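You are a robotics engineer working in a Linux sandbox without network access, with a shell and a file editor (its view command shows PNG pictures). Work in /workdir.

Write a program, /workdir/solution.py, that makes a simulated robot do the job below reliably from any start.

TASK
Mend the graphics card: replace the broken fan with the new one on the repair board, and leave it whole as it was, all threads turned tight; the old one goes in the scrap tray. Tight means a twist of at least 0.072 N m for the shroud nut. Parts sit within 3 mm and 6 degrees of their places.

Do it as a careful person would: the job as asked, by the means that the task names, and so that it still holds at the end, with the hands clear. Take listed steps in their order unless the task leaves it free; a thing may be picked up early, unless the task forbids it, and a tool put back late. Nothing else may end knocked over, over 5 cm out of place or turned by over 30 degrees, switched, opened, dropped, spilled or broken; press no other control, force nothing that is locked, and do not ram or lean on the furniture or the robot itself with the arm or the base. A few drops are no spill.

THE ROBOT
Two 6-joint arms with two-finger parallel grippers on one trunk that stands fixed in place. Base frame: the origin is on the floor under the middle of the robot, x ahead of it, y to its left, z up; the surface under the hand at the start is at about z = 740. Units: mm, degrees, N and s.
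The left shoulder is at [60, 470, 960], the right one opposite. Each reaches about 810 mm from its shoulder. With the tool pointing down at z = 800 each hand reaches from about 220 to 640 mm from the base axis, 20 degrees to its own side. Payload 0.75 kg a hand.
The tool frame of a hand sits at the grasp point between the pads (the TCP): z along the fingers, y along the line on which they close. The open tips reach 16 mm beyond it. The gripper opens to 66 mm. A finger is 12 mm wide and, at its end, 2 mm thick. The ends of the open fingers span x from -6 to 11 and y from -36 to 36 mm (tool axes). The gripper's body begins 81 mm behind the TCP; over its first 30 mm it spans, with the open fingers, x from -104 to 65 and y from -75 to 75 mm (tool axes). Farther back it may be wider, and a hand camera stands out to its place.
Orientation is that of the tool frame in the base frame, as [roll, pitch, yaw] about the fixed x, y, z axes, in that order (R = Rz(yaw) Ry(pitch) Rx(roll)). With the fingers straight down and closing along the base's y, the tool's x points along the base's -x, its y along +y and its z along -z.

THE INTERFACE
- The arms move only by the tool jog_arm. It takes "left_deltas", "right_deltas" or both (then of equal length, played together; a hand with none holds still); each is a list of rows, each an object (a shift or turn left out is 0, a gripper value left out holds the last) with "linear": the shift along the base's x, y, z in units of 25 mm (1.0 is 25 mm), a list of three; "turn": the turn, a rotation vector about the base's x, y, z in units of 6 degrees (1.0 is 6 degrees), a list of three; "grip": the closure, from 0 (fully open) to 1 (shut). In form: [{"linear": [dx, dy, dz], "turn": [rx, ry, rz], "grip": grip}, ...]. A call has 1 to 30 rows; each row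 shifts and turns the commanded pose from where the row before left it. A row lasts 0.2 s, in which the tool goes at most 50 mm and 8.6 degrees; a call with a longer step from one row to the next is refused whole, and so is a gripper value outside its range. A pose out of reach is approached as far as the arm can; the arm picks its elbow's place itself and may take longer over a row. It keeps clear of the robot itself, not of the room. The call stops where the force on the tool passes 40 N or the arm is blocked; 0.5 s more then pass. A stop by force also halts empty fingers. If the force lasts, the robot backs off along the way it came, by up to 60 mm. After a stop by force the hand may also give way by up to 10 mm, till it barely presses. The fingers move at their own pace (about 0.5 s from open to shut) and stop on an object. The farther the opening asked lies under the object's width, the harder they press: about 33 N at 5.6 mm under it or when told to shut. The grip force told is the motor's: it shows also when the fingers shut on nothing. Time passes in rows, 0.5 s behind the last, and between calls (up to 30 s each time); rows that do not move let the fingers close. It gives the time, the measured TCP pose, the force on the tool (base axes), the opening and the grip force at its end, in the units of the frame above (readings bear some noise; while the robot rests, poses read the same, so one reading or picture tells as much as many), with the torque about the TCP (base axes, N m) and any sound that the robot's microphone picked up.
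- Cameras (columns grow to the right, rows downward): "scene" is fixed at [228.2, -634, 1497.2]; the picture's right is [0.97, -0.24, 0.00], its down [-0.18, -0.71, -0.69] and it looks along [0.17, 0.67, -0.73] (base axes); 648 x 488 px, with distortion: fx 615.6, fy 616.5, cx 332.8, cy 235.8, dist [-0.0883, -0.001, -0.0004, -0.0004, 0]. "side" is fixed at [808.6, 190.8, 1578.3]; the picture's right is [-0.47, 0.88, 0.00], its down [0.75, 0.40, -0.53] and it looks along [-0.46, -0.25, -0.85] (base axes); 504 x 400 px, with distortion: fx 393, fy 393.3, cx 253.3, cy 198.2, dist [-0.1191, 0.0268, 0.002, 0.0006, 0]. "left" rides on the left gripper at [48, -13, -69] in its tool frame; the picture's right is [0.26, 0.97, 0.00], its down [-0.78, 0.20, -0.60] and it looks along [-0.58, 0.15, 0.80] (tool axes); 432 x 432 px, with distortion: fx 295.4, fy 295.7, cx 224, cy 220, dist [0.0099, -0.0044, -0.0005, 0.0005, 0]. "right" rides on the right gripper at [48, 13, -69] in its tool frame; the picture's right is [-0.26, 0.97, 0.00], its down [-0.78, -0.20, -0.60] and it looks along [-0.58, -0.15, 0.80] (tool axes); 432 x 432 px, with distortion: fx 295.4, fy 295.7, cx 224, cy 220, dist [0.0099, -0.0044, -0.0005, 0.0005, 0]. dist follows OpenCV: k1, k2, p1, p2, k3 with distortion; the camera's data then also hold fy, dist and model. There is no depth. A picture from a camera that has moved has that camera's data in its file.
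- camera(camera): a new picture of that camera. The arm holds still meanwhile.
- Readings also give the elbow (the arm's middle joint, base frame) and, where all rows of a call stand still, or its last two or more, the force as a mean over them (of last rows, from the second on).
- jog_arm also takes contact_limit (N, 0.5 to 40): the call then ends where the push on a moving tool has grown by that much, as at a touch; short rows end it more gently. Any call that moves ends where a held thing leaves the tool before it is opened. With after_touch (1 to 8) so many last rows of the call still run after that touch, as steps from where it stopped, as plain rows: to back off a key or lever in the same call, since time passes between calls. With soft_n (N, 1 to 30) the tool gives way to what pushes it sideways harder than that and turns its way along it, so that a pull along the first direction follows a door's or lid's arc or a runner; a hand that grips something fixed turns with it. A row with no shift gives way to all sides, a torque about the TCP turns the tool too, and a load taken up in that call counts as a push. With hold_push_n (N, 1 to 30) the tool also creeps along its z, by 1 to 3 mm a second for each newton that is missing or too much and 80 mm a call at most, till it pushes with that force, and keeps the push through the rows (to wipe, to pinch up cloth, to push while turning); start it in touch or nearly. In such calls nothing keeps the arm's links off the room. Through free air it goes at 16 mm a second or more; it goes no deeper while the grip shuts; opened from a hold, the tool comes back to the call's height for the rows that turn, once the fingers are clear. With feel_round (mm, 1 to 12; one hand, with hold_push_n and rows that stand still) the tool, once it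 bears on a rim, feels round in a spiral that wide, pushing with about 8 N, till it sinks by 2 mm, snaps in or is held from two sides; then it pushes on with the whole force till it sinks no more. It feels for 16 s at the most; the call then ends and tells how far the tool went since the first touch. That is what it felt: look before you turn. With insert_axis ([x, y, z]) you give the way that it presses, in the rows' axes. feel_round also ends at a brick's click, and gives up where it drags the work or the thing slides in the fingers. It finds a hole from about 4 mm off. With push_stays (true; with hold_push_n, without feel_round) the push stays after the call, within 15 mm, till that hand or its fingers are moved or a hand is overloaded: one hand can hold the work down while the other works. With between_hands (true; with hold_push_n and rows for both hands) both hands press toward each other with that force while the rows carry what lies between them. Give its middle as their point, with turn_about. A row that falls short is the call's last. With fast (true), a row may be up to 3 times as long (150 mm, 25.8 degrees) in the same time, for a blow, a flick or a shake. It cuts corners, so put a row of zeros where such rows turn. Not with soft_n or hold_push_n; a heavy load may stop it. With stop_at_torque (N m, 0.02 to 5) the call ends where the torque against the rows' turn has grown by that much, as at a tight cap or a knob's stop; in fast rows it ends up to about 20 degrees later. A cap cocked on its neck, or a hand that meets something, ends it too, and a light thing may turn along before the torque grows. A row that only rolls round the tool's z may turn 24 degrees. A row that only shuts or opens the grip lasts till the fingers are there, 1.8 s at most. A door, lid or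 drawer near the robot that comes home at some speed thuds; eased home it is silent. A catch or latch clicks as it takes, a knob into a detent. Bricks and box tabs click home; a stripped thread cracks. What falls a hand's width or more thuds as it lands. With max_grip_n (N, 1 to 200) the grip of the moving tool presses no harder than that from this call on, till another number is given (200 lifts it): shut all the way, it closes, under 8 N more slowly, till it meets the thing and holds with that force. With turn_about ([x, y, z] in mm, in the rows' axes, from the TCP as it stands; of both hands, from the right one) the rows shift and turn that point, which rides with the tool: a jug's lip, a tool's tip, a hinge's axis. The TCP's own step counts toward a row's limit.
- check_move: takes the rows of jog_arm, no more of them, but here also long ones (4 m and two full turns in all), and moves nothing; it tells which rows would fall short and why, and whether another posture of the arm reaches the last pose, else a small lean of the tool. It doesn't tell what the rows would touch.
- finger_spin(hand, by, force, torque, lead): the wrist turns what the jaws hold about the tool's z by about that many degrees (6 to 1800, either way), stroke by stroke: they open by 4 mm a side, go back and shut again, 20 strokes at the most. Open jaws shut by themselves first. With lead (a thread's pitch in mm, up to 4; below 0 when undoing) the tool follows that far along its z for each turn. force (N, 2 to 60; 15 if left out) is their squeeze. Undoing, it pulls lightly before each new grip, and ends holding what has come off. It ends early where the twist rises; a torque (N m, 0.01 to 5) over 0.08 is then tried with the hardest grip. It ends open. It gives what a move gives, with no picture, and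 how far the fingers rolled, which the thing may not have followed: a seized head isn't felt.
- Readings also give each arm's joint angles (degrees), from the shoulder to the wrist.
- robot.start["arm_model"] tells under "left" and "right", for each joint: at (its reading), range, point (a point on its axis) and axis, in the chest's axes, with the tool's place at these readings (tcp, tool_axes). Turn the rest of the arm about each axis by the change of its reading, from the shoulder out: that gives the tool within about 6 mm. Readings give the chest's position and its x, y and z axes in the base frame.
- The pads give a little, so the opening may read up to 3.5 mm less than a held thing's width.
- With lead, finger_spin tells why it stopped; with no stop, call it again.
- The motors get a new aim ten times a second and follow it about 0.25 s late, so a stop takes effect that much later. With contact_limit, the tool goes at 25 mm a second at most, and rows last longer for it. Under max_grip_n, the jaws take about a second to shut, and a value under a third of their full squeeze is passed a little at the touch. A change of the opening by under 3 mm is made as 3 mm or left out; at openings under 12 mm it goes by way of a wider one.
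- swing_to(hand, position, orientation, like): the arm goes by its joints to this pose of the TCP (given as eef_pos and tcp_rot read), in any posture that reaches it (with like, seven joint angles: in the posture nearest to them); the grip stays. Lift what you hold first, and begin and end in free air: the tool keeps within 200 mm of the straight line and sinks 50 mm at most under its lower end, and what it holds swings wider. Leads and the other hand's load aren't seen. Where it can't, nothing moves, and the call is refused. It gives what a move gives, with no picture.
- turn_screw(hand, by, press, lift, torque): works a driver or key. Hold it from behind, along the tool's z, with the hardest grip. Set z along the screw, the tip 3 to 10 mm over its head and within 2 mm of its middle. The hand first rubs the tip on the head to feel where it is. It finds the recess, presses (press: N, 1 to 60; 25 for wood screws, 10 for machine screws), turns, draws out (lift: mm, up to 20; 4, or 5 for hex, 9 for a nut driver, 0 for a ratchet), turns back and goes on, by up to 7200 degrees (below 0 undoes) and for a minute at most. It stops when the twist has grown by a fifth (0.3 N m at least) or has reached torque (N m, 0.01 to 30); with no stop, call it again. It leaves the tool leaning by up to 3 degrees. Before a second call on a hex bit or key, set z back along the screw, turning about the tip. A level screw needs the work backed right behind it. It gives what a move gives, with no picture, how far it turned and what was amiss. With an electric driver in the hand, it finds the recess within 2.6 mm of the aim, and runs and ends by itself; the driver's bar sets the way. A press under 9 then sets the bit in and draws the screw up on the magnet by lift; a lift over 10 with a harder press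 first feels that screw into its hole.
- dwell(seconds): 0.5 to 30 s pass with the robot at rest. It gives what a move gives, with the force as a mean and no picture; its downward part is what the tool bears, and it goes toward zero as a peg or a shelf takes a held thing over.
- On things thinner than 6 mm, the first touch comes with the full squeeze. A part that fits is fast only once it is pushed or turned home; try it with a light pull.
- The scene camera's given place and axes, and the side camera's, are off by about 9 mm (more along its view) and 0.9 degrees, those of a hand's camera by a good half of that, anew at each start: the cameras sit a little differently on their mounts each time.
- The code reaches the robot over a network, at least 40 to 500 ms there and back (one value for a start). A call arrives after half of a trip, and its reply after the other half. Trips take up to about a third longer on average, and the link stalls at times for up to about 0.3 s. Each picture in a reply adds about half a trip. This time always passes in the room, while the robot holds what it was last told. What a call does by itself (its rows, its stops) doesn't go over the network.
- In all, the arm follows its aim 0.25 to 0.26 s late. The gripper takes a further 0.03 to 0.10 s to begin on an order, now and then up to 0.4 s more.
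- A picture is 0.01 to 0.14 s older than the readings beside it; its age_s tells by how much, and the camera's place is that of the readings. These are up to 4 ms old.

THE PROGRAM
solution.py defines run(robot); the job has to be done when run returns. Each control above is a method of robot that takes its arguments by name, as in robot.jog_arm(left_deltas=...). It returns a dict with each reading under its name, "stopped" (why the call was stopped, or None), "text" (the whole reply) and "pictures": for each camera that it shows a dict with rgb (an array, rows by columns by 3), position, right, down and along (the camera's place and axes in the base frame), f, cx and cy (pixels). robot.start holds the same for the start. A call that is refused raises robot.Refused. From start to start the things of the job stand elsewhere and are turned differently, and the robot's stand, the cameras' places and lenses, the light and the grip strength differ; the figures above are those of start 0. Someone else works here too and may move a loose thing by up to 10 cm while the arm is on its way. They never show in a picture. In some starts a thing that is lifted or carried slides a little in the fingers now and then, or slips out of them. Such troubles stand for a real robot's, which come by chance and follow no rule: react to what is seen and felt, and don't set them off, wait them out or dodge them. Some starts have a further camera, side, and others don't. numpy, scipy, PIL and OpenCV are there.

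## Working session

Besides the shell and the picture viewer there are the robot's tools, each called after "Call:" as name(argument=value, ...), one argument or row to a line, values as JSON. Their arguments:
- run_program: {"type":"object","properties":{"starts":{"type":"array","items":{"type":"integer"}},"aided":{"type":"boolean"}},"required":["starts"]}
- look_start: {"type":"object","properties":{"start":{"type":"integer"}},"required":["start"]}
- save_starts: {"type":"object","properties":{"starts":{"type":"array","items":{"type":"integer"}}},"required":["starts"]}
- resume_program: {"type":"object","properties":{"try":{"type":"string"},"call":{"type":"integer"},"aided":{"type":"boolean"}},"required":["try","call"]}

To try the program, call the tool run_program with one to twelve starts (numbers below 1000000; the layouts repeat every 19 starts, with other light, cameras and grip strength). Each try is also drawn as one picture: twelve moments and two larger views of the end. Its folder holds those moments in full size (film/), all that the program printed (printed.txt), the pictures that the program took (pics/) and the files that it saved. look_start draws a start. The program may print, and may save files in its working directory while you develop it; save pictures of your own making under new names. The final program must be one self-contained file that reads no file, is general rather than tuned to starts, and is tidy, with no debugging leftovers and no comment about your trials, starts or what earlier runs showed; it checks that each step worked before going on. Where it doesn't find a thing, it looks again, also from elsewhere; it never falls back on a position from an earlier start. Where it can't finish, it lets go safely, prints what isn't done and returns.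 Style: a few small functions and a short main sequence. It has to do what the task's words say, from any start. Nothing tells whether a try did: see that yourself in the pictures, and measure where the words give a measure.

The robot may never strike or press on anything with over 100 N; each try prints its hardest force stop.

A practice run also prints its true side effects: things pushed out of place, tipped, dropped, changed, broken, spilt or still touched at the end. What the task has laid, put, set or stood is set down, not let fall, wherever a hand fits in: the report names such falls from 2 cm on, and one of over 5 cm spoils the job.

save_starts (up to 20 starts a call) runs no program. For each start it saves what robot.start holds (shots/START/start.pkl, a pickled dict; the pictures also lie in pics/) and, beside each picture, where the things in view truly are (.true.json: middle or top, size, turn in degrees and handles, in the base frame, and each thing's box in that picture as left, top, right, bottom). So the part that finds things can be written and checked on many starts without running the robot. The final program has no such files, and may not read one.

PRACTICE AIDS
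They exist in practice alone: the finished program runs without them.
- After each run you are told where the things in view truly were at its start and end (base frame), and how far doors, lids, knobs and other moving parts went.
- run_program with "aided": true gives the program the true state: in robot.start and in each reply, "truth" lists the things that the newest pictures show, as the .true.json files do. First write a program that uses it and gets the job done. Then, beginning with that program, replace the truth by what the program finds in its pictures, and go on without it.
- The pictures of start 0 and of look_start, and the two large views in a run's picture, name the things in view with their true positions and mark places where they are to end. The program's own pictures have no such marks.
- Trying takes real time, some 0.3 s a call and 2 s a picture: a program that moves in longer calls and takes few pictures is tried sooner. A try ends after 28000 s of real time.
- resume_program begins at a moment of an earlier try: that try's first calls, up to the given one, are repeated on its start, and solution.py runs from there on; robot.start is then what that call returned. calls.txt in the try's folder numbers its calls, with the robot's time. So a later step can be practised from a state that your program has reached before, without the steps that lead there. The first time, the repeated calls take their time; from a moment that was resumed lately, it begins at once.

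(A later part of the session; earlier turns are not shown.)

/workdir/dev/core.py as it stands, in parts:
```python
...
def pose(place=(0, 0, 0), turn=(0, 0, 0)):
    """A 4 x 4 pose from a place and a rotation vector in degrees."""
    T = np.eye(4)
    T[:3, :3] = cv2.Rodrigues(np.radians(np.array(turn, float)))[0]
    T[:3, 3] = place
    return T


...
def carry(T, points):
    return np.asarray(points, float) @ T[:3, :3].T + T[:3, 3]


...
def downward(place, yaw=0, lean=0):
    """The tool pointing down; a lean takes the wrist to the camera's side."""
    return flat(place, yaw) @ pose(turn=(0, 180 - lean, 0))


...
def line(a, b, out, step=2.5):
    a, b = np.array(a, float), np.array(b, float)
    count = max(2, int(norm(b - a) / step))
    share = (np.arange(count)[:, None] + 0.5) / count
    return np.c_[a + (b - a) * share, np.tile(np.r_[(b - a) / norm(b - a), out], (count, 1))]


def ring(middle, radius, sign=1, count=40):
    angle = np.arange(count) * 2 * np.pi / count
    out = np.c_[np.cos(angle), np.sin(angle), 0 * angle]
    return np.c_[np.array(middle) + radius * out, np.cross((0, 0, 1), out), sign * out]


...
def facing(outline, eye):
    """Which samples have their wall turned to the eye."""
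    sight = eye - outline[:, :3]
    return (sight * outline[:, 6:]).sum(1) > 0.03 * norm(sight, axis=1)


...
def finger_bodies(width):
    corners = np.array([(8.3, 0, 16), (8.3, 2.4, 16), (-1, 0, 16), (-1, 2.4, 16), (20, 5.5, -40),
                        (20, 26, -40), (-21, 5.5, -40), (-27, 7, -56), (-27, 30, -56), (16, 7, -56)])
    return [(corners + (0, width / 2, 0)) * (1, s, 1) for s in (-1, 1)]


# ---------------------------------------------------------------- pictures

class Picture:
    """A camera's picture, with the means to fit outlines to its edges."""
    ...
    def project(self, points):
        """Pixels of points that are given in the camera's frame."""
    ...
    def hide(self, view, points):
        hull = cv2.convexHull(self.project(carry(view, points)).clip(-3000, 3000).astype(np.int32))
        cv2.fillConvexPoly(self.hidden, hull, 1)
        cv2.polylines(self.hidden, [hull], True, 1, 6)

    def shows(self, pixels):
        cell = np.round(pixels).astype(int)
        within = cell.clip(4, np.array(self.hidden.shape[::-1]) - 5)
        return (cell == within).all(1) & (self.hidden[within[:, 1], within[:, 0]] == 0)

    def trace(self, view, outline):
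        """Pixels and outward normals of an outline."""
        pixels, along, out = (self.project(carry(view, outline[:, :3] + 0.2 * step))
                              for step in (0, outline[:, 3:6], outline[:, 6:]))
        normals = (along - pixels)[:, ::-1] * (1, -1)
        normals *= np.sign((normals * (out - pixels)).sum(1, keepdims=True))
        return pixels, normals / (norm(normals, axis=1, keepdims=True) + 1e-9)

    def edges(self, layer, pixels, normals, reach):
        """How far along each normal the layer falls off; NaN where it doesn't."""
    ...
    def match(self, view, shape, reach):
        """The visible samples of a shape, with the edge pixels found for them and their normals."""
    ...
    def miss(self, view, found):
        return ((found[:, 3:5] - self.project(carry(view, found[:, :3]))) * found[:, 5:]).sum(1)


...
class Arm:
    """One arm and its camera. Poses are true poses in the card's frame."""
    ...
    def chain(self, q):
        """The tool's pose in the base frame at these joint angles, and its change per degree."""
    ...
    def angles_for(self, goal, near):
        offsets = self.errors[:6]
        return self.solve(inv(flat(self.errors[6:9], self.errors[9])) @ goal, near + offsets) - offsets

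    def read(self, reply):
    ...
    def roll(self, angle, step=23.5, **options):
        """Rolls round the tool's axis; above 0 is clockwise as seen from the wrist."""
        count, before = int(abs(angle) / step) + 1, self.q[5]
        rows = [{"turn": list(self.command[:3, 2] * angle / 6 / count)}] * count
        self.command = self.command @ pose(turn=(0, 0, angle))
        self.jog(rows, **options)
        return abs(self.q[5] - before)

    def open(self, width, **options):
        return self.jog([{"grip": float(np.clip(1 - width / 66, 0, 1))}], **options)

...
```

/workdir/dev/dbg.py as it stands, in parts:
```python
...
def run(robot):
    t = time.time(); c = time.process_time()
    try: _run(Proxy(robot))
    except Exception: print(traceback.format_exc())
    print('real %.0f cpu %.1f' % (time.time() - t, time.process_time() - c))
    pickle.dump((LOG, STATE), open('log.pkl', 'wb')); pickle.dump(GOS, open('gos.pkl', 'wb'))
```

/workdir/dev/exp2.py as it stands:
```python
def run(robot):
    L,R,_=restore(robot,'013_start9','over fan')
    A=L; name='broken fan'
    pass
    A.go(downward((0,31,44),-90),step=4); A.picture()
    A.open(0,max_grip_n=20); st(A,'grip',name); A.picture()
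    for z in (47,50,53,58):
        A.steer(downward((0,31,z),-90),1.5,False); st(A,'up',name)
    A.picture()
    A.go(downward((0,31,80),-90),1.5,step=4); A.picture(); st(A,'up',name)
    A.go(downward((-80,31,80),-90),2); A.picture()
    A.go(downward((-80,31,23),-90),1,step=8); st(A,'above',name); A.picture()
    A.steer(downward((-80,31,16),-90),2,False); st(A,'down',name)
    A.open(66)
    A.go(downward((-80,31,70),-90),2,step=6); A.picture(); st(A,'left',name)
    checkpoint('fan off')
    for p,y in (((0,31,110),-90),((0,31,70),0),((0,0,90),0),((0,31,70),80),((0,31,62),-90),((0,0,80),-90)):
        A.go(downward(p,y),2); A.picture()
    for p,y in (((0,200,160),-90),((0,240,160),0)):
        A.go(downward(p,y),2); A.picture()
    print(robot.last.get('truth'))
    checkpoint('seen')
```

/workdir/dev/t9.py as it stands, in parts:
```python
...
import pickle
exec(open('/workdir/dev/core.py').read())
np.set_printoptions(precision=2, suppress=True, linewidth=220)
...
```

View /workdir/a.png

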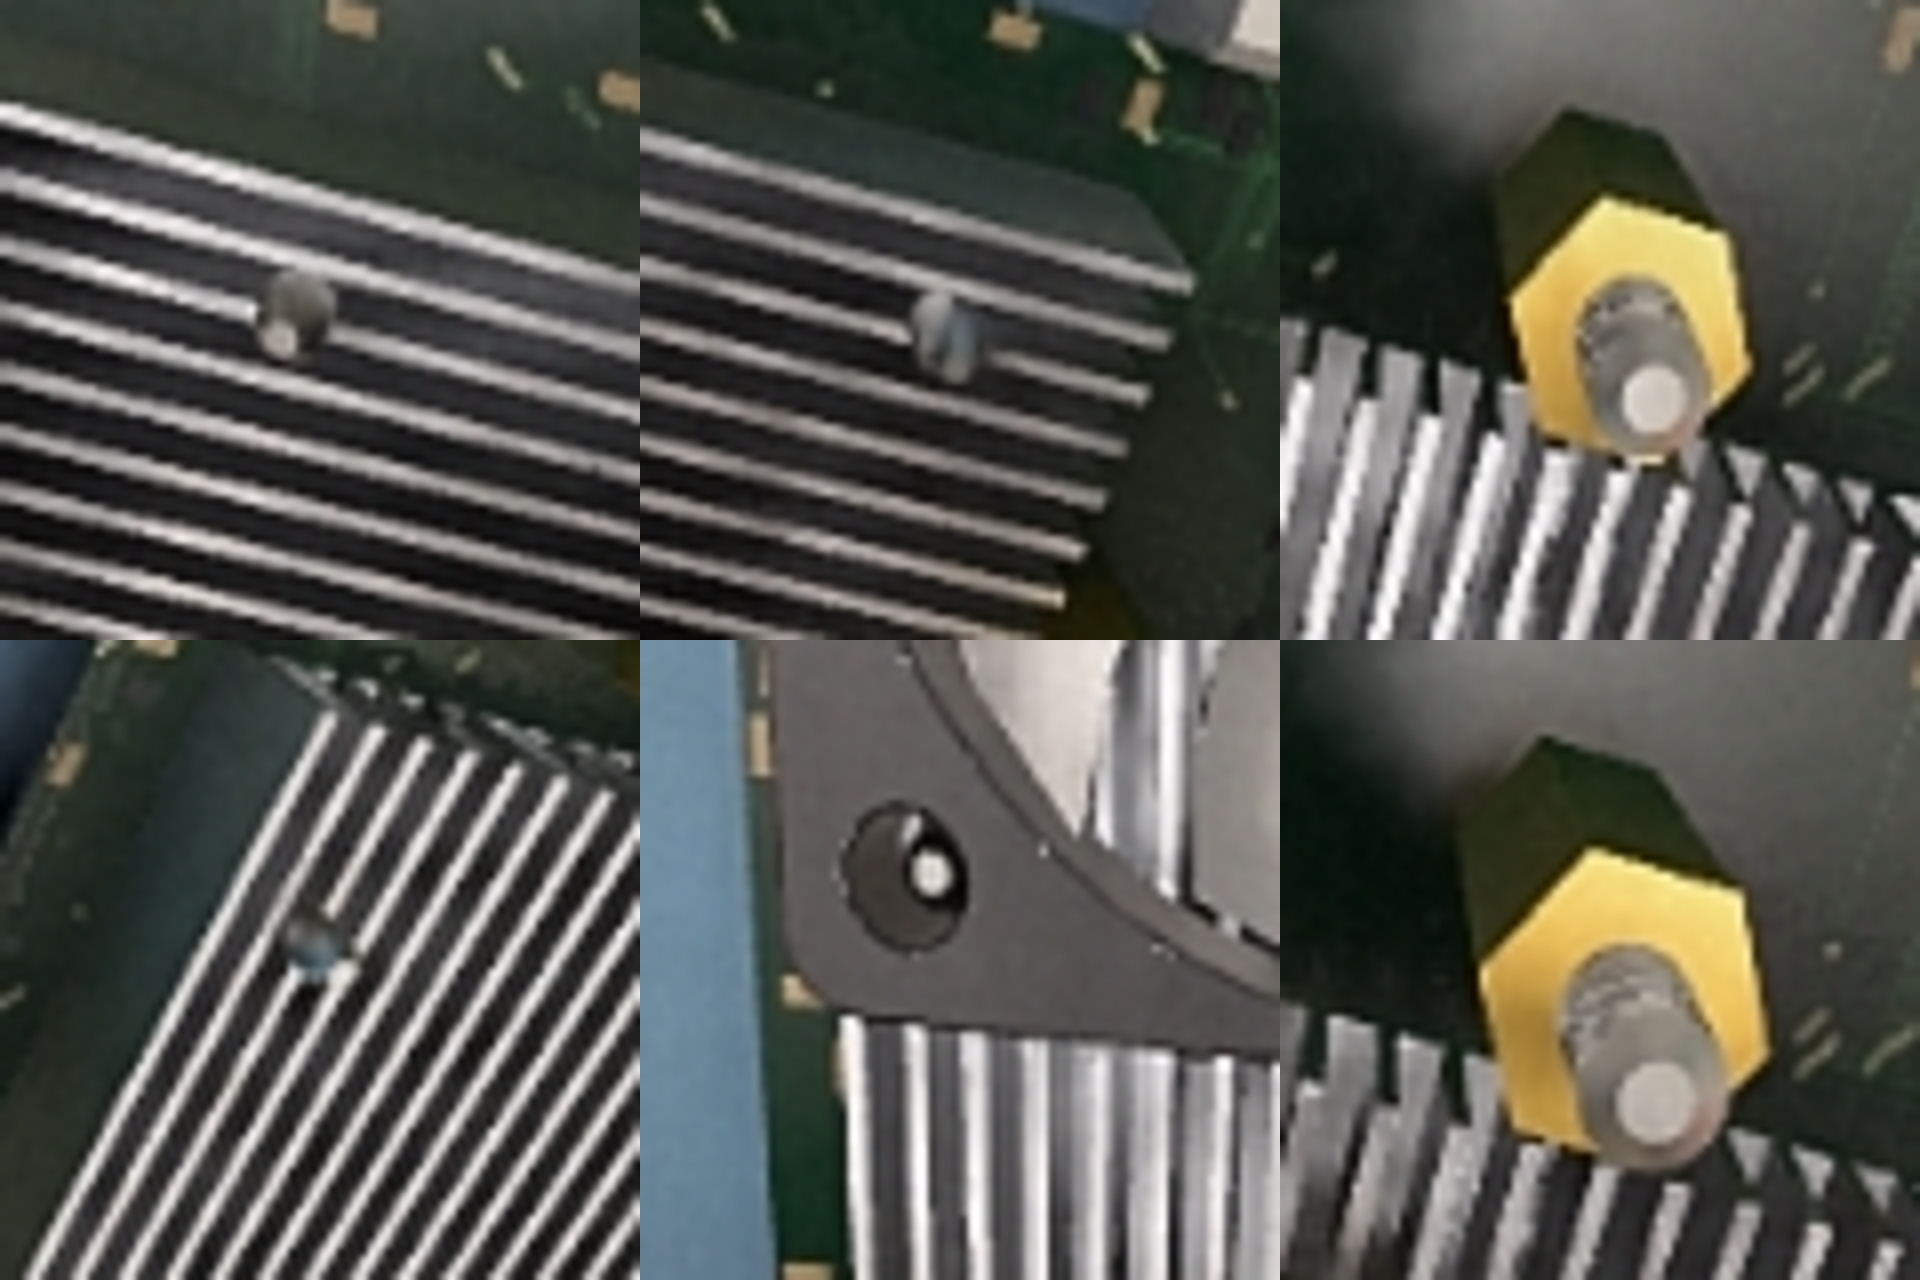

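```bash
cd /workdir && cat > dev/lib.py <<'EOF'
import pickle, sys, os
exec(open('/workdir/dev/core.py').read())
np.set_printoptions(precision=2, suppress=True, linewidth=200)
_cache={}
def load(run):
    if run not in _cache: _cache[run]=pickle.load(open('/workdir/runs/%s/log.pkl'%run,'rb'))
    return _cache[run]
def shot(run,n):
    LOG,STATE=load(run); s=[x for x in STATE if x['n']==n][0]
    p=Picture(LOG[n][2]['pictures'][s['side']])
    for b in finger_bodies(s['width']): p.hide(inv(s['mount']),b)
    p.s=s; p.T=s.get('located',s['tool']); p.view=inv(p.T@s['mount']); p.truth=LOG[n][2].get('truth'); p.name='%s/%d'%(run[:3],n)
    return p
def rect(p,view,z,x0,x1,y0,y1,sc=8,grid=10):
    xs=np.arange(x0,x1,1/sc); ys=np.arange(y1,y0,-1/sc); X,Y=np.meshgrid(xs,ys)
    px=p.project(carry(view,np.c_[X.ravel(),Y.ravel(),np.full(X.size,z)])).astype(np.float32).reshape(*X.shape,2)
    im=cv2.remap(p.rgb,px[...,0],px[...,1],cv2.INTER_CUBIC); im=(255*(im/255.)**0.7).astype(np.uint8); o=im.copy()
    if grid:
        for x in range(int(np.ceil(x0/grid))*grid,int(x1),grid):
            cv2.line(o,(int((x-x0)*sc),0),(int((x-x0)*sc),o.shape[0]),(255,0,255),1); cv2.putText(im,str(x),(int((x-x0)*sc)+2,12),0,0.4,(255,0,255))
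        for y in range(int(np.ceil(y0/grid))*grid,int(y1),grid):
            cv2.line(o,(0,int((y1-y)*sc)),(o.shape[1],int((y1-y)*sc)),(255,0,255),1); cv2.putText(im,str(y),(2,int((y1-y)*sc)-2),0,0.4,(255,0,255))
    return cv2.addWeighted(im,0.65,o,0.35,0)
def overlay(p,items,sc=3,reach=2.5,gamma=0.7):
    im=cv2.resize((255*(p.rgb/255.)**gamma).astype(np.uint8),None,fx=sc,fy=sc,interpolation=cv2.INTER_CUBIC)
    for view,shape in items:
        f=p.match(view,shape,reach); m=p.miss(view,f); px=p.project(carry(view,f[:,:3]))
        for (u,v),e in zip((px+0.5)*sc-0.5,m):
            cv2.circle(im,(int(round(u)),int(round(v))),1 if sc<3 else 2,(0,255,0) if abs(e)<1 else (255,0,0) if np.isnan(e) else (255,255,0),-1)
    cv2.putText(im,getattr(p,'name',''),(4,14),0,0.5,(255,0,255))
    return im
def save(ims,out='a.png',cols=3):
    h=max(i.shape[0] for i in ims); w=max(i.shape[1] for i in ims); W=np.zeros((h*((len(ims)+cols-1)//cols),w*min(cols,len(ims)),3),np.uint8)
    for k,i in enumerate(ims): W[(k//cols)*h:(k//cols)*h+i.shape[0],(k%cols)*w:(k%cols)*w+i.shape[1]]=i
    cv2.imwrite(out,W[:,:,::-1])
EOF
cat > /tmp/a.py <<'EOF'
exec(open('/workdir/dev/lib.py').read())
p=shot('015_start9',322); q=shot('015_start9',317); r=shot('015_start9',313)
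save([rect(p,p.view,11.6,-55,50,-105,105,6),rect(q,q.view,11.6,-55,50,-105,105,6),rect(r,r.view,16,-55,50,-105,105,6)],'a.png')
save([rect(p,p.view,38,-35,35,-85,85,8),rect(q,q.view,38,-35,35,-85,85,8),rect(q,q.view,26,-35,35,-85,85,8)],'b.png')
EOF
python3 /tmp/a.py
```

```text
(no output)
```

View /workdir/a.png

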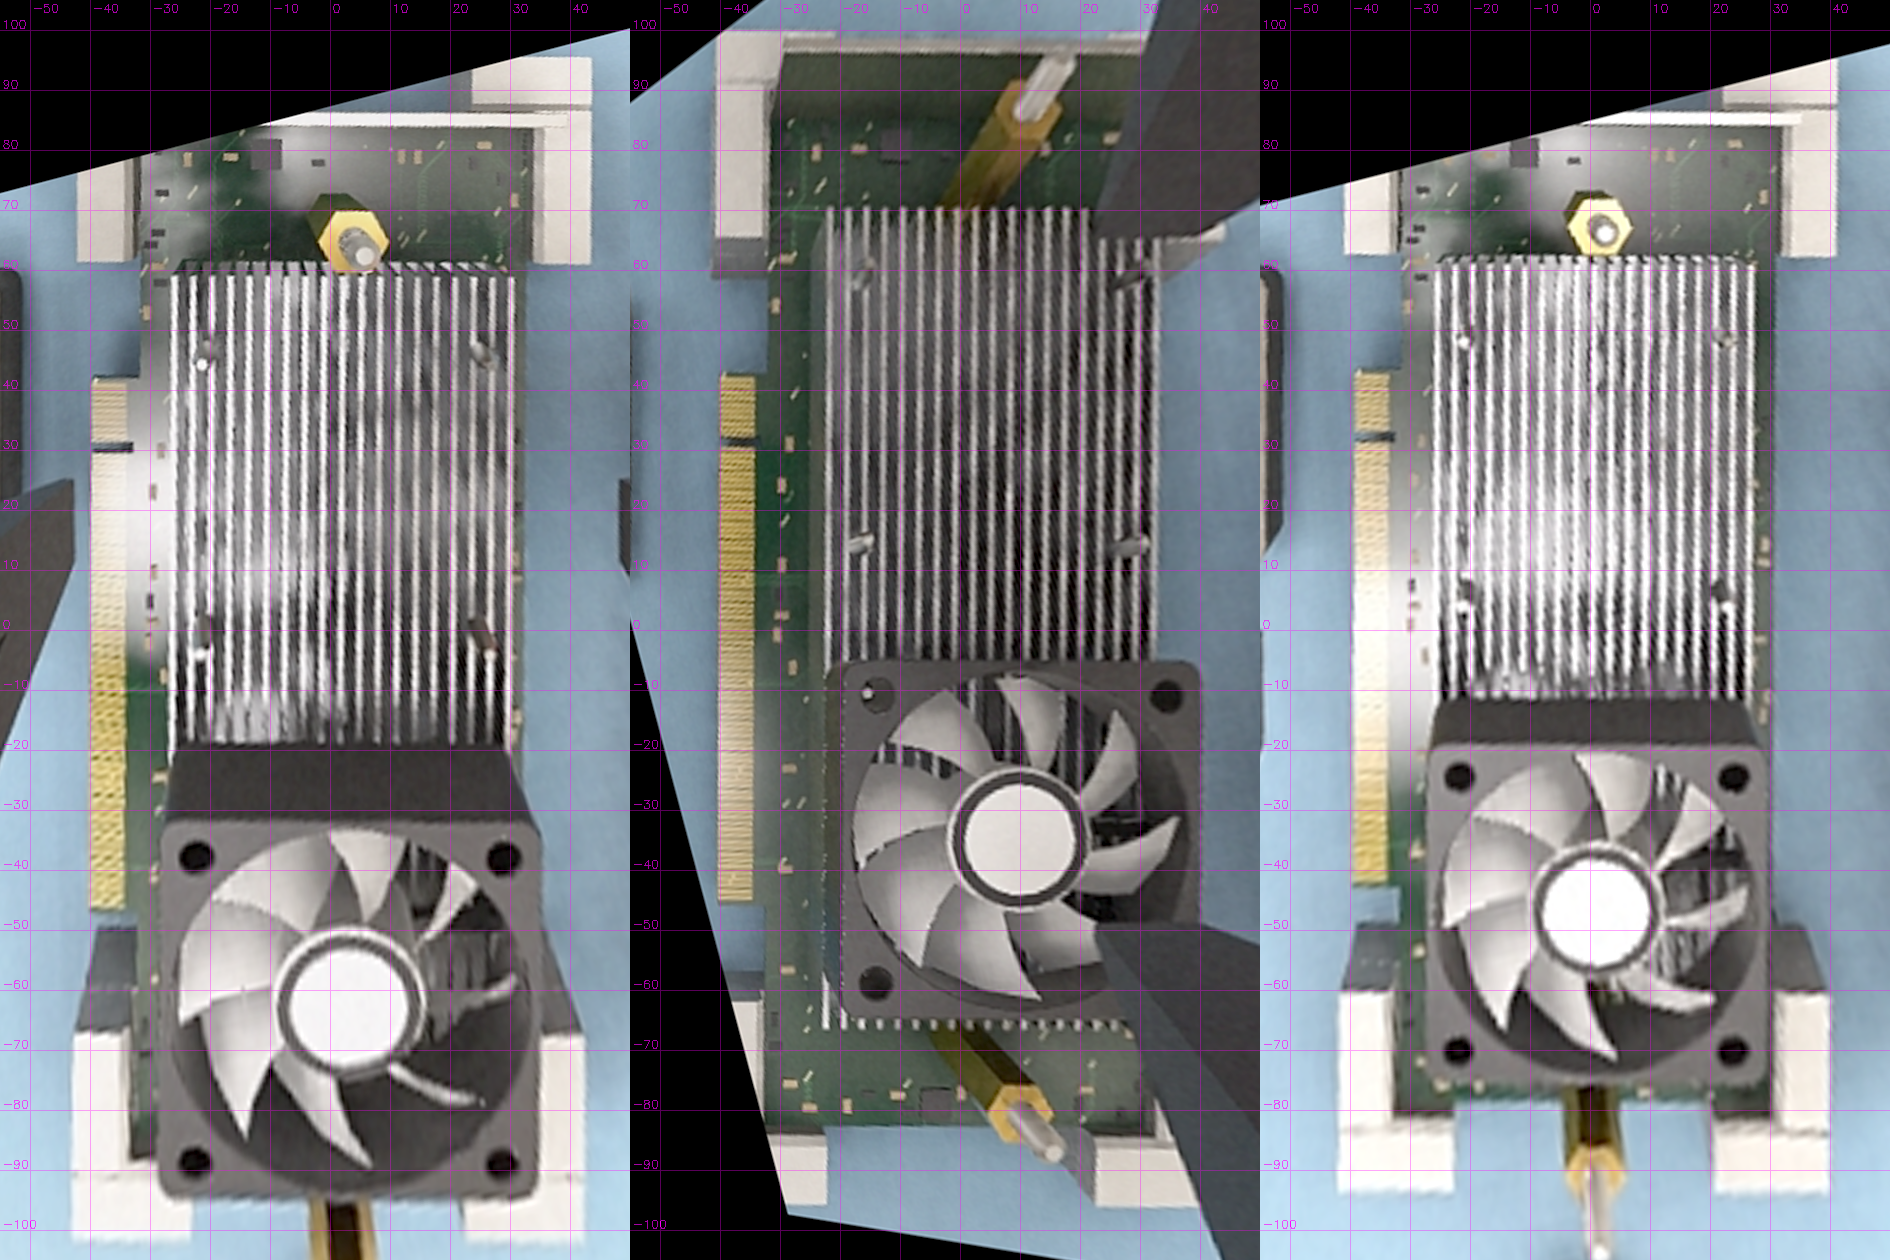

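View /workdir/b.png

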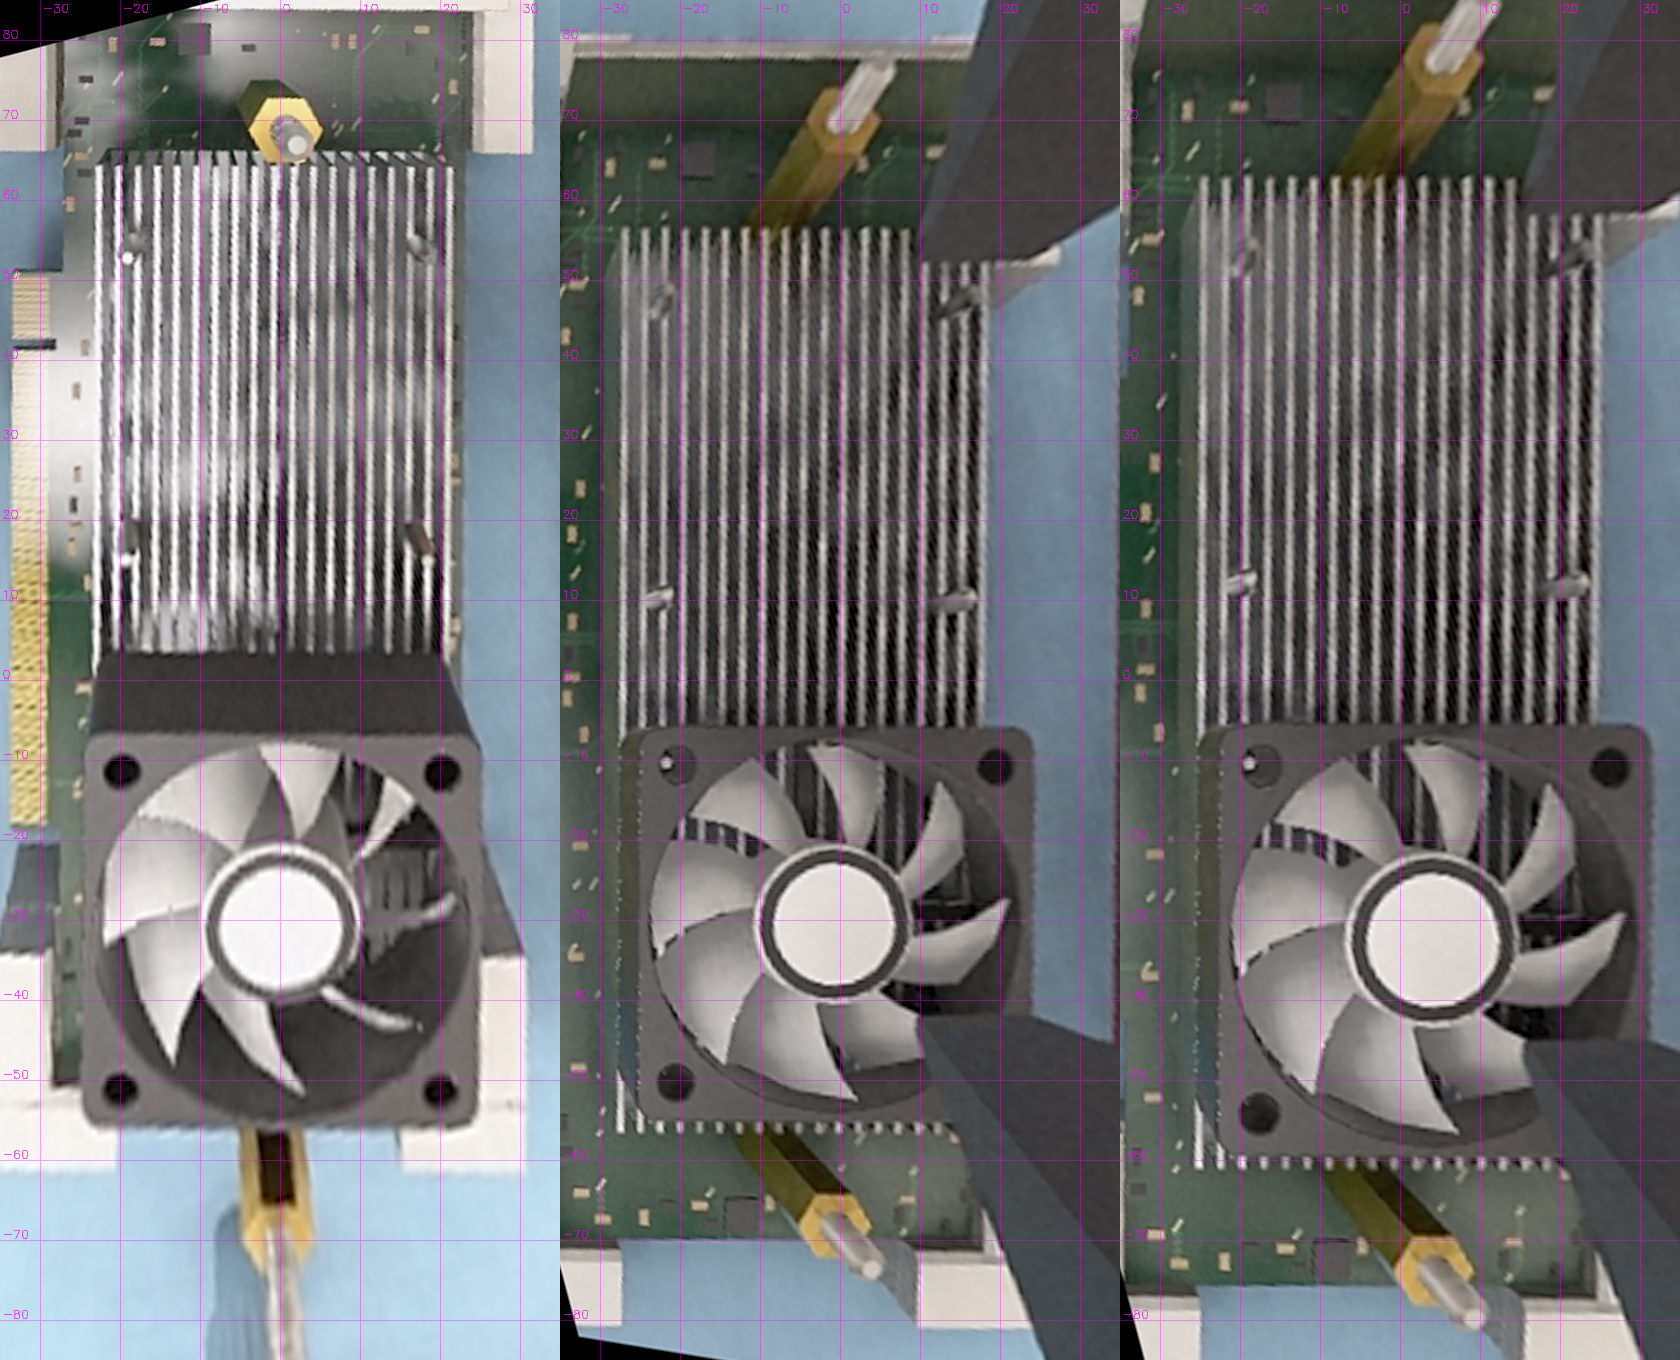

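```bash
cd /workdir && cat > /tmp/ba.py <<'EOF'
exec(open('/workdir/dev/lib.py').read())
import scipy.optimize as so
def polygon(pts,z,step=1.0,trim=0.6):
    out=[]
    pts=np.array(pts,float)
    for a,b in zip(pts,np.roll(pts,-1,0)):
        d=(b-a)/norm(b-a); out.append(line(np.r_[a+d*trim,z],np.r_[b-d*trim,z],(d[1],-d[0],0),step))
    return np.vstack(out)
names=dict(rh=2.3,rw=7.6,zw=12,rd=9.3,zp=38.5,R=4.6,xc0=-40,xc1=-34,yc0=-44,yc1=43,zc=11.6,bx=41,by=93,by0=61.5,bx0=22,zb=16,fx=0,fy=0,cx=0,cy=0)
def shapes(v):
    P=dict(zip(names,v)); F=np.array([P['fx'],-31+P['fy'],26]); c=np.array([P['cx'],P['cy'],0])
    hexa=np.array([(np.cos(a),np.sin(a)) for a in np.radians(np.arange(0,360,60))])*P['R']
    br=[]
    for sx in (-1,1):
        for sy in (-1,1):
            m=np.array([sx,sy,1]); z=P['zb']
            br+=[np.c_[l[:,:3]*m+c,l[:,3:6]*m,l[:,6:]*m] for l in (fl((P['bx'],P['by0']+1,z),(P['bx'],P['by']-1,z),(1,0,0),12),fl((P['bx0']+1,P['by'],z),(P['bx']-1,P['by'],z),(0,1,0),8),fl((34,P['by0'],z),(P['bx']-1,P['by0'],z),(0,-1,0),4),fl((P['bx0'],86,z),(P['bx0'],P['by']-1,z),(-1,0,0),4))]
    z=P['zc']
    return [('holes','dark',np.vstack([ring(F+(a,b,12),P['rh'],1,12) for a in (-20,20) for b in (-20,20)])),
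      ('hub','bright',ring(F+(0,0,P['zw']),P['rw'],1,32)),('hubo','bright',ring(F+(0,0,P['zw']),P['rd'],-1,32)),
      ('post+','warm',np.vstack([fl(np.r_[a*0.85+b*0.15+(0,69),P['zp']],np.r_[a*0.15+b*0.85+(0,69),P['zp']],np.r_[(a+b)/norm(a+b),0],4) for a,b in zip(hexa,np.roll(hexa,-1,0))])),
      ('post-','warm',np.vstack([fl(np.r_[a*0.85+b*0.15+(0,-69),P['zp']],np.r_[a*0.15+b*0.85+(0,-69),P['zp']],np.r_[(a+b)/norm(a+b),0],4) for a,b in zip(hexa,np.roll(hexa,-1,0))])),
      ('con','warm',np.vstack([fl((P['xc0'],P['yc0']+1,z),(P['xc0'],P['yc1']-1,z),(-1,0,0),30),fl((P['xc1'],P['yc0']+1,z),(P['xc1'],P['yc1']-1,z),(1,0,0),30),fl((-39,P['yc0'],z),(-35,P['yc0'],z),(0,-1,0),4),fl((-39,P['yc1'],z),(-35,P['yc1'],z),(0,1,0),4)])),
      ('br','warm',np.vstack(br))]
def fl(a,b,out,count):
    a,b=np.array(a,float),np.array(b,float); share=(np.arange(count)[:,None]+0.5)/count
    return np.c_[a+(b-a)*share,np.tile(np.r_[(b-a)/norm(b-a),out],(count,1))]
pics=[shot('013_start9',n) for n in (266,269,273,276,281,283)]+[shot('015_start9',n) for n in (286,313,315,317,319,322,324)]
for p in pics:
    f=p.rgb.astype(np.float32); p.layers['warm']=f[...,0]-f[...,2]
v=np.array(list(names.values()),float); v0=v.copy(); X=np.zeros((len(pics),6))
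def view(p,x): return inv(p.T@pose(x[:3],x[3:])@p.s['mount'])
for reach in (5,3.5,2.5,2,2):
    obs=[]
    for p,x in zip(pics,X):
        V=view(p,x); eye=inv(V)[:3,3]; o=[]
        for nm,layer,out in shapes(v):
            px,nr=p.trace(V,out); ok=p.shows(px)
            if nm=='br': ok&=~facing(out,eye)
            off=p.edges(layer,px,nr,reach); off[~ok]=np.nan
            o.append(np.c_[px+off[:,None]*nr,nr])
        obs.append(np.vstack(o))
    def res(z,full=False):
        vv=z[:len(v)]; XX=z[len(v):].reshape(-1,6); pts=np.vstack([s[2][:,:3] for s in shapes(vv)])
        r=[((o[:,:2]-p.project(carry(view(p,x),pts)))*o[:,2:]).sum(1) for p,x,o in zip(pics,XX,obs)]
        if full: return np.array(r)
        return np.r_[np.nan_to_num(np.concatenate(r)),(vv-v0)/5,(XX/(2,2,2,0.4,0.4,0.6)).ravel()*0.7]
    z=so.least_squares(res,np.r_[v,X.ravel()],loss='cauchy',f_scale=reach/4,max_nfev=15).x
    v=z[:len(v)]; X=z[len(v):].reshape(-1,6)
print({k:round(a,2) for k,a in zip(names,v.tolist())})
r=res(z,True); i=0
for p,x in zip(pics,X): print(p.name,x)
for nm,_,o in shapes(v):
    q=r[:,i:i+len(o)]; i+=len(o); print(nm,'n',np.isfinite(q).sum(1),'hit',(np.abs(q)<0.7).sum(1),'rms %.2f'%np.sqrt(np.mean(q[np.abs(q)<1]**2)))
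save([overlay(p,[(view(p,x),lambda eye:[(l,o) for _,l,o in shapes(v)])],2) for p,x in list(zip(pics,X))[6:12]])
EOF
time python3 /tmp/ba.py
```

```text
{'rh': 2.15, 'rw': 7.61, 'zw': 11.65, 'rd': 9.33, 'zp': 38.44, 'R': 4.69, 'xc0': -40.1, 'xc1': -34.28, 'yc0': -46.37, 'yc1': 41.42, 'zc': 11.77, 'bx': 41.06, 'by': 95.02, 'by0': 61.92, 'bx0': 21.99, 'zb': 16.39, 'fx': 0.02, 'fy': -0.35, 'cx': -0.29, 'cy': 0.41}
013/266 [ 0.73  0.31  0.36  0.04 -0.16 -0.28]
013/269 [ 0.5  -0.48  0.15  0.19 -0.04 -0.31]
013/273 [ 0.78  0.7   0.82  0.21  0.12 -0.22]
013/276 [ 0.16  0.43  0.08  0.31  0.03 -0.38]
013/281 [-0.83  0.23  0.21 -0.02  0.47 -0.4 ]
013/283 [ 0.42 -0.3   0.22  0.01 -0.13 -0.28]
015/286 [ 0.28 -0.5   0.01 -0.05 -0.1  -0.32]
015/313 [ 0.34 -0.15 -0.63 -0.1  -0.31 -0.36]
015/315 [-0.08  0.45  0.14  0.29  0.12 -0.3 ]
015/317 [-0.34 -0.27 -0.44  0.4   0.14 -0.28]
015/319 [-0.7  -0.06  0.26 -0.1   0.51 -0.47]
015/322 [ 0.26 -0.49  0.03 -0.21 -0.13 -0.33]
015/324 [-0.16 -0.86  0.04 -0.15 -0.11 -0.41]
holes n [48 48 12 36 24 48 48 48 12 35 24 48 48] hit [47 48  5 28  9 46 48 48  7 23  7 48 48] rms 0.37
hub n [32 32 32 32  0 32 32 32 23 32  0 32 32] hit [32 32 32 32  0 32 32 32 23 32  0 32 32] rms 0.09
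hubo n [28 31 27 32  0 28 26 31 19 32  2 28 32] hit [27 31 26 32  0 27 26 31 19 32  2 27 32] rms 0.19
post+ n [22 24 16 21 20 22 24 24 15 21 16 24  0] hit [21 24 16 21 20 22 21 16 15 21 16 24  0] rms 0.26
post- n [20 22  0 22  0 18 18 23  0 22  0 19 20] hit [14 18  0 21  0 14 14 18  0 21  0 15 17] rms 0.35
con n [63 67 49 68 48 67 60 63 53 68 50 63 64] hit [59 67 49 68 48 66 60 63 53 68 50 63 63] rms 0.15
br n [72 67 20 29 40 68 64 64 20 21 40 68 40] hit [72 67 20 29 28 68 64 64 20 20 28 68 40] rms 0.15
real	0m19.548s
user	0m25.259s
sys	0m0.371s
```

```bash
cd /workdir && python3 - <<'EOF'
import json,glob
for n in range(19):
    seen={}
    for f in glob.glob('shots/%d/pics/*.true.json'%n):
        d=json.load(open(f)); d=d if isinstance(d,list) else d.get('things',d)
        for t in d:
            if t['name']=='fan' and t['centre'][2]<760: seen['new']=(t['centre'],t['yaw'])
            if t['name']=='fan shroud': seen['C']=t['centre']
    print(n,seen,sorted(x.split('/')[-1] for x in glob.glob('shots/%d/pics/*.png'%n)))
EOF
ls runs/015_start9 start0 start0/pics
```

```text
0 {'C': [443.0, -28.0, 783.0], 'new': ([350.0, 172.0, 754.0], 0.0)} ['000_left.png', '000_right.png', '000_scene.png', '000_side.png']
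1 {'C': [393.0, -28.0, 783.0], 'new': ([314.0, 160.0, 754.0], 169.0)} ['000_left.png', '000_right.png', '000_scene.png', '000_side.png']
2 {'C': [343.0, -128.0, 783.0], 'new': ([296.0, 137.0, 754.0], -26.0)} ['000_left.png', '000_right.png', '000_scene.png', '000_side.png']
3 {'C': [443.0, -28.0, 783.0], 'new': ([371.0, 229.0, 754.0], -86.0)} ['000_left.png', '000_right.png', '000_scene.png', '000_side.png']
4 {'C': [393.0, 72.0, 783.0], 'new': ([391.0, 295.0, 754.0], 53.0)} ['000_left.png', '000_right.png', '000_scene.png', '000_side.png']
5 {'C': [393.0, 22.0, 783.0], 'new': ([391.0, 253.0, 754.0], 130.0)} ['000_left.png', '000_right.png', '000_scene.png', '000_side.png']
6 {'C': [393.0, -78.0, 783.0], 'new': ([419.0, 149.0, 754.0], 145.0)} ['000_left.png', '000_right.png', '000_scene.png', '000_side.png']
7 {'C': [393.0, 72.0, 783.0], 'new': ([348.0, 295.0, 754.0], -71.0)} ['000_left.png', '000_right.png', '000_scene.png', '000_side.png']
8 {'C': [343.0, -128.0, 783.0], 'new': ([292.0, 160.0, 754.0], -15.0)} ['000_left.png', '000_right.png', '000_scene.png', '000_side.png']
9 {'C': [343.0, 22.0, 783.0], 'new': ([365.0, 238.0, 754.0], -73.0)} ['000_left.png', '000_right.png', '000_scene.png', '000_side.png']
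10 {'C': [393.0, 22.0, 783.0], 'new': ([453.0, 255.0, 754.0], -89.0)} ['000_left.png', '000_right.png', '000_scene.png', '000_side.png']
11 {'C': [293.0, -28.0, 783.0], 'new': ([336.0, 174.0, 754.0], -84.0)} ['000_left.png', '000_right.png', '000_scene.png', '000_side.png']
12 {'C': [393.0, -28.0, 783.0], 'new': ([330.0, 203.0, 754.0], 46.0)} ['000_left.png', '000_right.png', '000_scene.png', '000_side.png']
13 {'C': [393.0, -78.0, 783.0], 'new': ([460.0, 139.0, 754.0], 105.0)} ['000_left.png', '000_right.png', '000_scene.png', '000_side.png']
14 {'C': [393.0, 22.0, 783.0], 'new': ([312.0, 219.0, 754.0], -142.0)} ['000_left.png', '000_right.png', '000_scene.png', '000_side.png']
15 {'C': [343.0, 22.0, 783.0], 'new': ([379.0, 263.0, 754.0], -80.0)} ['000_left.png', '000_right.png', '000_scene.png', '000_side.png']
16 {'C': [393.0, -28.0, 783.0], 'new': ([324.0, 187.0, 754.0], -175.0)} ['000_left.png', '000_right.png', '000_scene.png', '000_side.png']
17 {'C': [343.0, 22.0, 783.0], 'new': ([297.0, 249.0, 754.0], 96.0)} ['000_left.png', '000_right.png', '000_scene.png', '000_side.png']
18 {'C': [393.0, 72.0, 783.0], 'new': ([398.0, 269.0, 754.0], -97.0)} ['000_left.png', '000_right.png', '000_scene.png', '000_side.png']
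runs/015_start9:
calls.txt
film
film.png
gos.pkl
log.pkl
n286.png
n288.png
n293.png
n297.png
n300.png
n305.png
n309.png
n313.png
n315.png
n317.png
n319.png
n322.png
n324.png
n328.png
n330.png
pics
printed.txt
snap.pkl
solution.py

start0:
pics

start0/pics:
000_left.json
000_left.png
000_right.json
000_right.png
000_scene.json
000_scene.png
000_side.json
000_side.png
```

View /workdir/runs/015_start9/film.png

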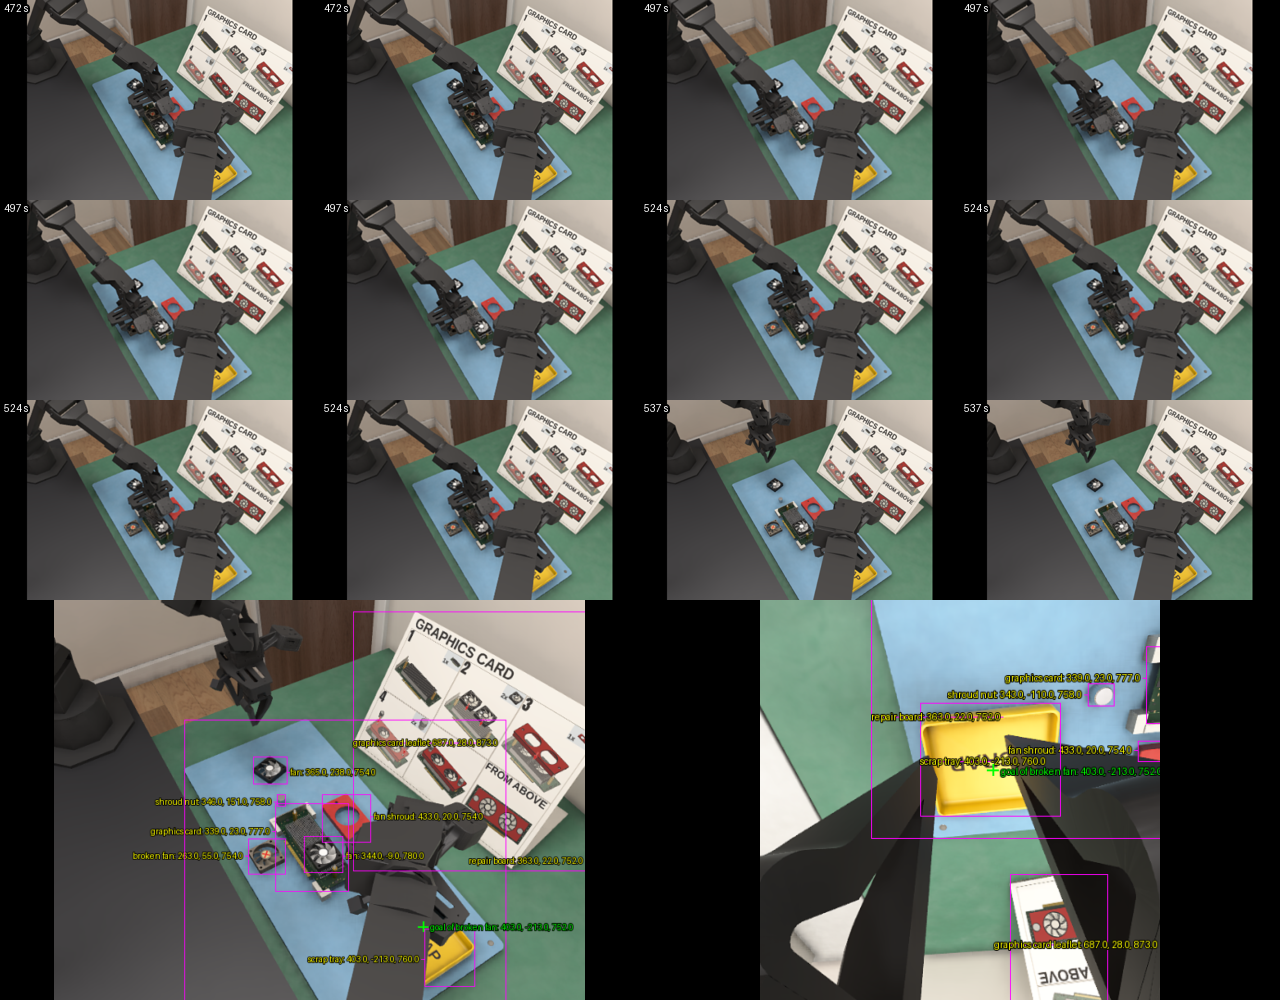

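```bash
cd /workdir && tail -3 runs/015_start9/calls.txt | cut -c1-150; cat > /tmp/a.py <<'EOF'
exec(open('/workdir/dev/lib.py').read())
class Rb: pass
r=Rb(); r.start=pickle.load(open('shots/9/start.pkl','rb'))
L=Arm(r,'left',np.r_[0,0,-748,0]); print(L.points, L.range, L.tcp[:3,3])
for z in (20,63,150,250):
  for d in (250,300,500,550,570,580,590,600):
    g=downward((60+d*0.64,470-d*0.768,z),-90); q=L.angles_for(g,L.q); T,J=L.chain(q); print(z,d,q,'miss %.1f'%norm(T[:3,3]-g[:3,3]-(0,0,748)),'mm/deg z',J[2,1:3])
p=shot('015_start9',328); q=shot('015_start9',330); r=shot('015_start9',313); s=shot('015_start9',309); t=shot('013_start9',273)
save([rect(p,p.view,12,-20,65,175,260,7),rect(q,q.view,12,-20,65,175,260,7),rect(s,s.view,12,-122,-38,-10,75,7),rect(r,r.view,25,-10,130,-310,-165,4),rect(t,t.view,20,-15,20,112,147,16),rect(p,p.view,20,-15,20,112,147,16)],'a.png')
EOF
python3 /tmp/a.py
```

```text
328 532.6 s camera
329 536.3 s jog_arm
330 536.6 s camera
[[  60.   469.9  912. ]
 [  60.   469.9  960. ]
 [ 149.1  390.9 1241.7]
 [ 296.5  260.  1207.9]
 [ 370.3  194.6 1191. ]
 [ 368.8  195.5 1086.3]] [[-175.  175.]
 [-104.   70.]
 [   2.  178.]
 [-175.  175.]
 [-105.  126.]
 [-175.  175.]] [367.5 196.4 991.3]
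20 250 [ 50.2   12.57 142.49  -0.07  24.96 -39.78] miss 0.0 mm/deg z [-4.36 -2.21]
20 300 [ 50.2   17.93 131.88  -0.06  30.22 -39.79] miss 0.0 mm/deg z [-5.23 -2.63]
20 500 [ 50.2   43.85  80.04  -0.03  56.14 -39.83] miss 0.0 mm/deg z [-8.72 -4.35]
20 550 [ 50.2   53.38  60.89  -0.03  65.75 -39.83] miss 0.0 mm/deg z [-9.6  -4.77]
20 570 [ 50.2   58.33  50.95  -0.03  70.75 -39.84] miss 0.0 mm/deg z [-9.94 -4.94]
20 580 [ 50.2   61.31  44.95  -0.03  73.77 -39.84] miss 0.0 mm/deg z [-10.12  -5.03]
20 590 [ 50.2   64.93  37.66  -0.03  77.44 -39.84] miss 0.0 mm/deg z [-10.29  -5.11]
20 600 [ 50.2   70.    27.44  -0.03  82.58 -39.84] miss 0.0 mm/deg z [-10.47  -5.19]
63 250 [ 50.2    3.36 141.45  -0.05  35.22 -39.8 ] miss 0.0 mm/deg z [-4.36 -3.02]
63 300 [ 50.2   10.24 130.97  -0.04  38.82 -39.8 ] miss 0.0 mm/deg z [-5.23 -3.28]
63 500 [ 50.2   39.36  79.2   -0.03  61.47 -39.83] miss 0.0 mm/deg z [-8.72 -4.6 ]
63 550 [ 50.2   49.43  59.86  -0.03  70.74 -39.84] miss 0.0 mm/deg z [-9.6  -4.94]
63 570 [ 50.2   54.64  49.7   -0.03  75.69 -39.84] miss 0.0 mm/deg z [-9.94 -5.07]
63 580 [ 50.2   57.79  43.51  -0.03  78.73 -39.84] miss 0.0 mm/deg z [-10.12  -5.13]
63 590 [ 50.2   61.67  35.84  -0.03  82.52 -39.84] miss 0.0 mm/deg z [-10.29  -5.19]
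63 600 [ 50.2   67.44  24.34  -0.03  88.24 -39.85] miss 0.0 mm/deg z [-10.47  -5.23]
150 250 [ 50.2  -10.97 135.04  -0.03  55.96 -39.82] miss 0.0 mm/deg z [-4.36 -4.34]
150 300 [ 50.2   -2.06 125.23  -0.03  56.86 -39.82] miss 0.0 mm/deg z [-5.23 -4.38]
150 500 [ 50.2   32.53  73.55  -0.03  73.94 -39.84] miss 0.0 mm/deg z [-8.72 -5.03]
150 550 [ 50.2   44.22  52.62  -0.03  83.19 -39.84] miss 0.0 mm/deg z [-9.6 -5.2]
150 570 [ 50.2   50.68  40.52  -0.03  88.83 -39.85] miss 0.0 mm/deg z [-9.94 -5.24]
150 580 [ 50.2   55.1   32.04  -0.03  92.89 -39.85] miss 0.0 mm/deg z [-10.12  -5.23]
150 590 [ 50.2   64.03  14.46  -0.03 101.54 -39.85] miss 0.0 mm/deg z [-10.29  -5.13]
150 600 [ 50.2   64.01  14.84  -0.03 100.64 -39.85] miss 8.0 mm/deg z [-10.33  -5.17]
250 250 [ 50.2  -19.31 121.83  -0.03  77.51 -39.83] miss 0.0 mm/deg z [-4.36 -5.11]
250 300 [ 50.2   -9.8  112.89  -0.03  76.94 -39.83] miss 0.0 mm/deg z [-5.23 -5.1 ]
250 500 [ 50.2   29.57  59.24  -0.03  91.22 -39.85] miss 0.0 mm/deg z [-8.72 -5.24]
250 550 [ 50.2   46.82  28.53  -0.03 104.68 -39.85] miss 0.0 mm/deg z [-9.6  -5.07]
250 570 [ 50.2   54.66  14.    -0.03 110.67 -39.86] miss 9.4 mm/deg z [-9.79 -4.92]
250 580 [ 50.2   57.79   8.26  -0.03 112.67 -39.85] miss 16.7 mm/deg z [-9.85 -4.87]
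250 590 [ 50.19  59.41   5.61  -0.02 113.42 -39.76] miss 25.6 mm/deg z [-9.88 -4.84]
250 600 [ 50.17  60.92   3.06  -0.01 113.71 -39.48] miss 33.2 mm/deg z [-9.93 -4.85]
```

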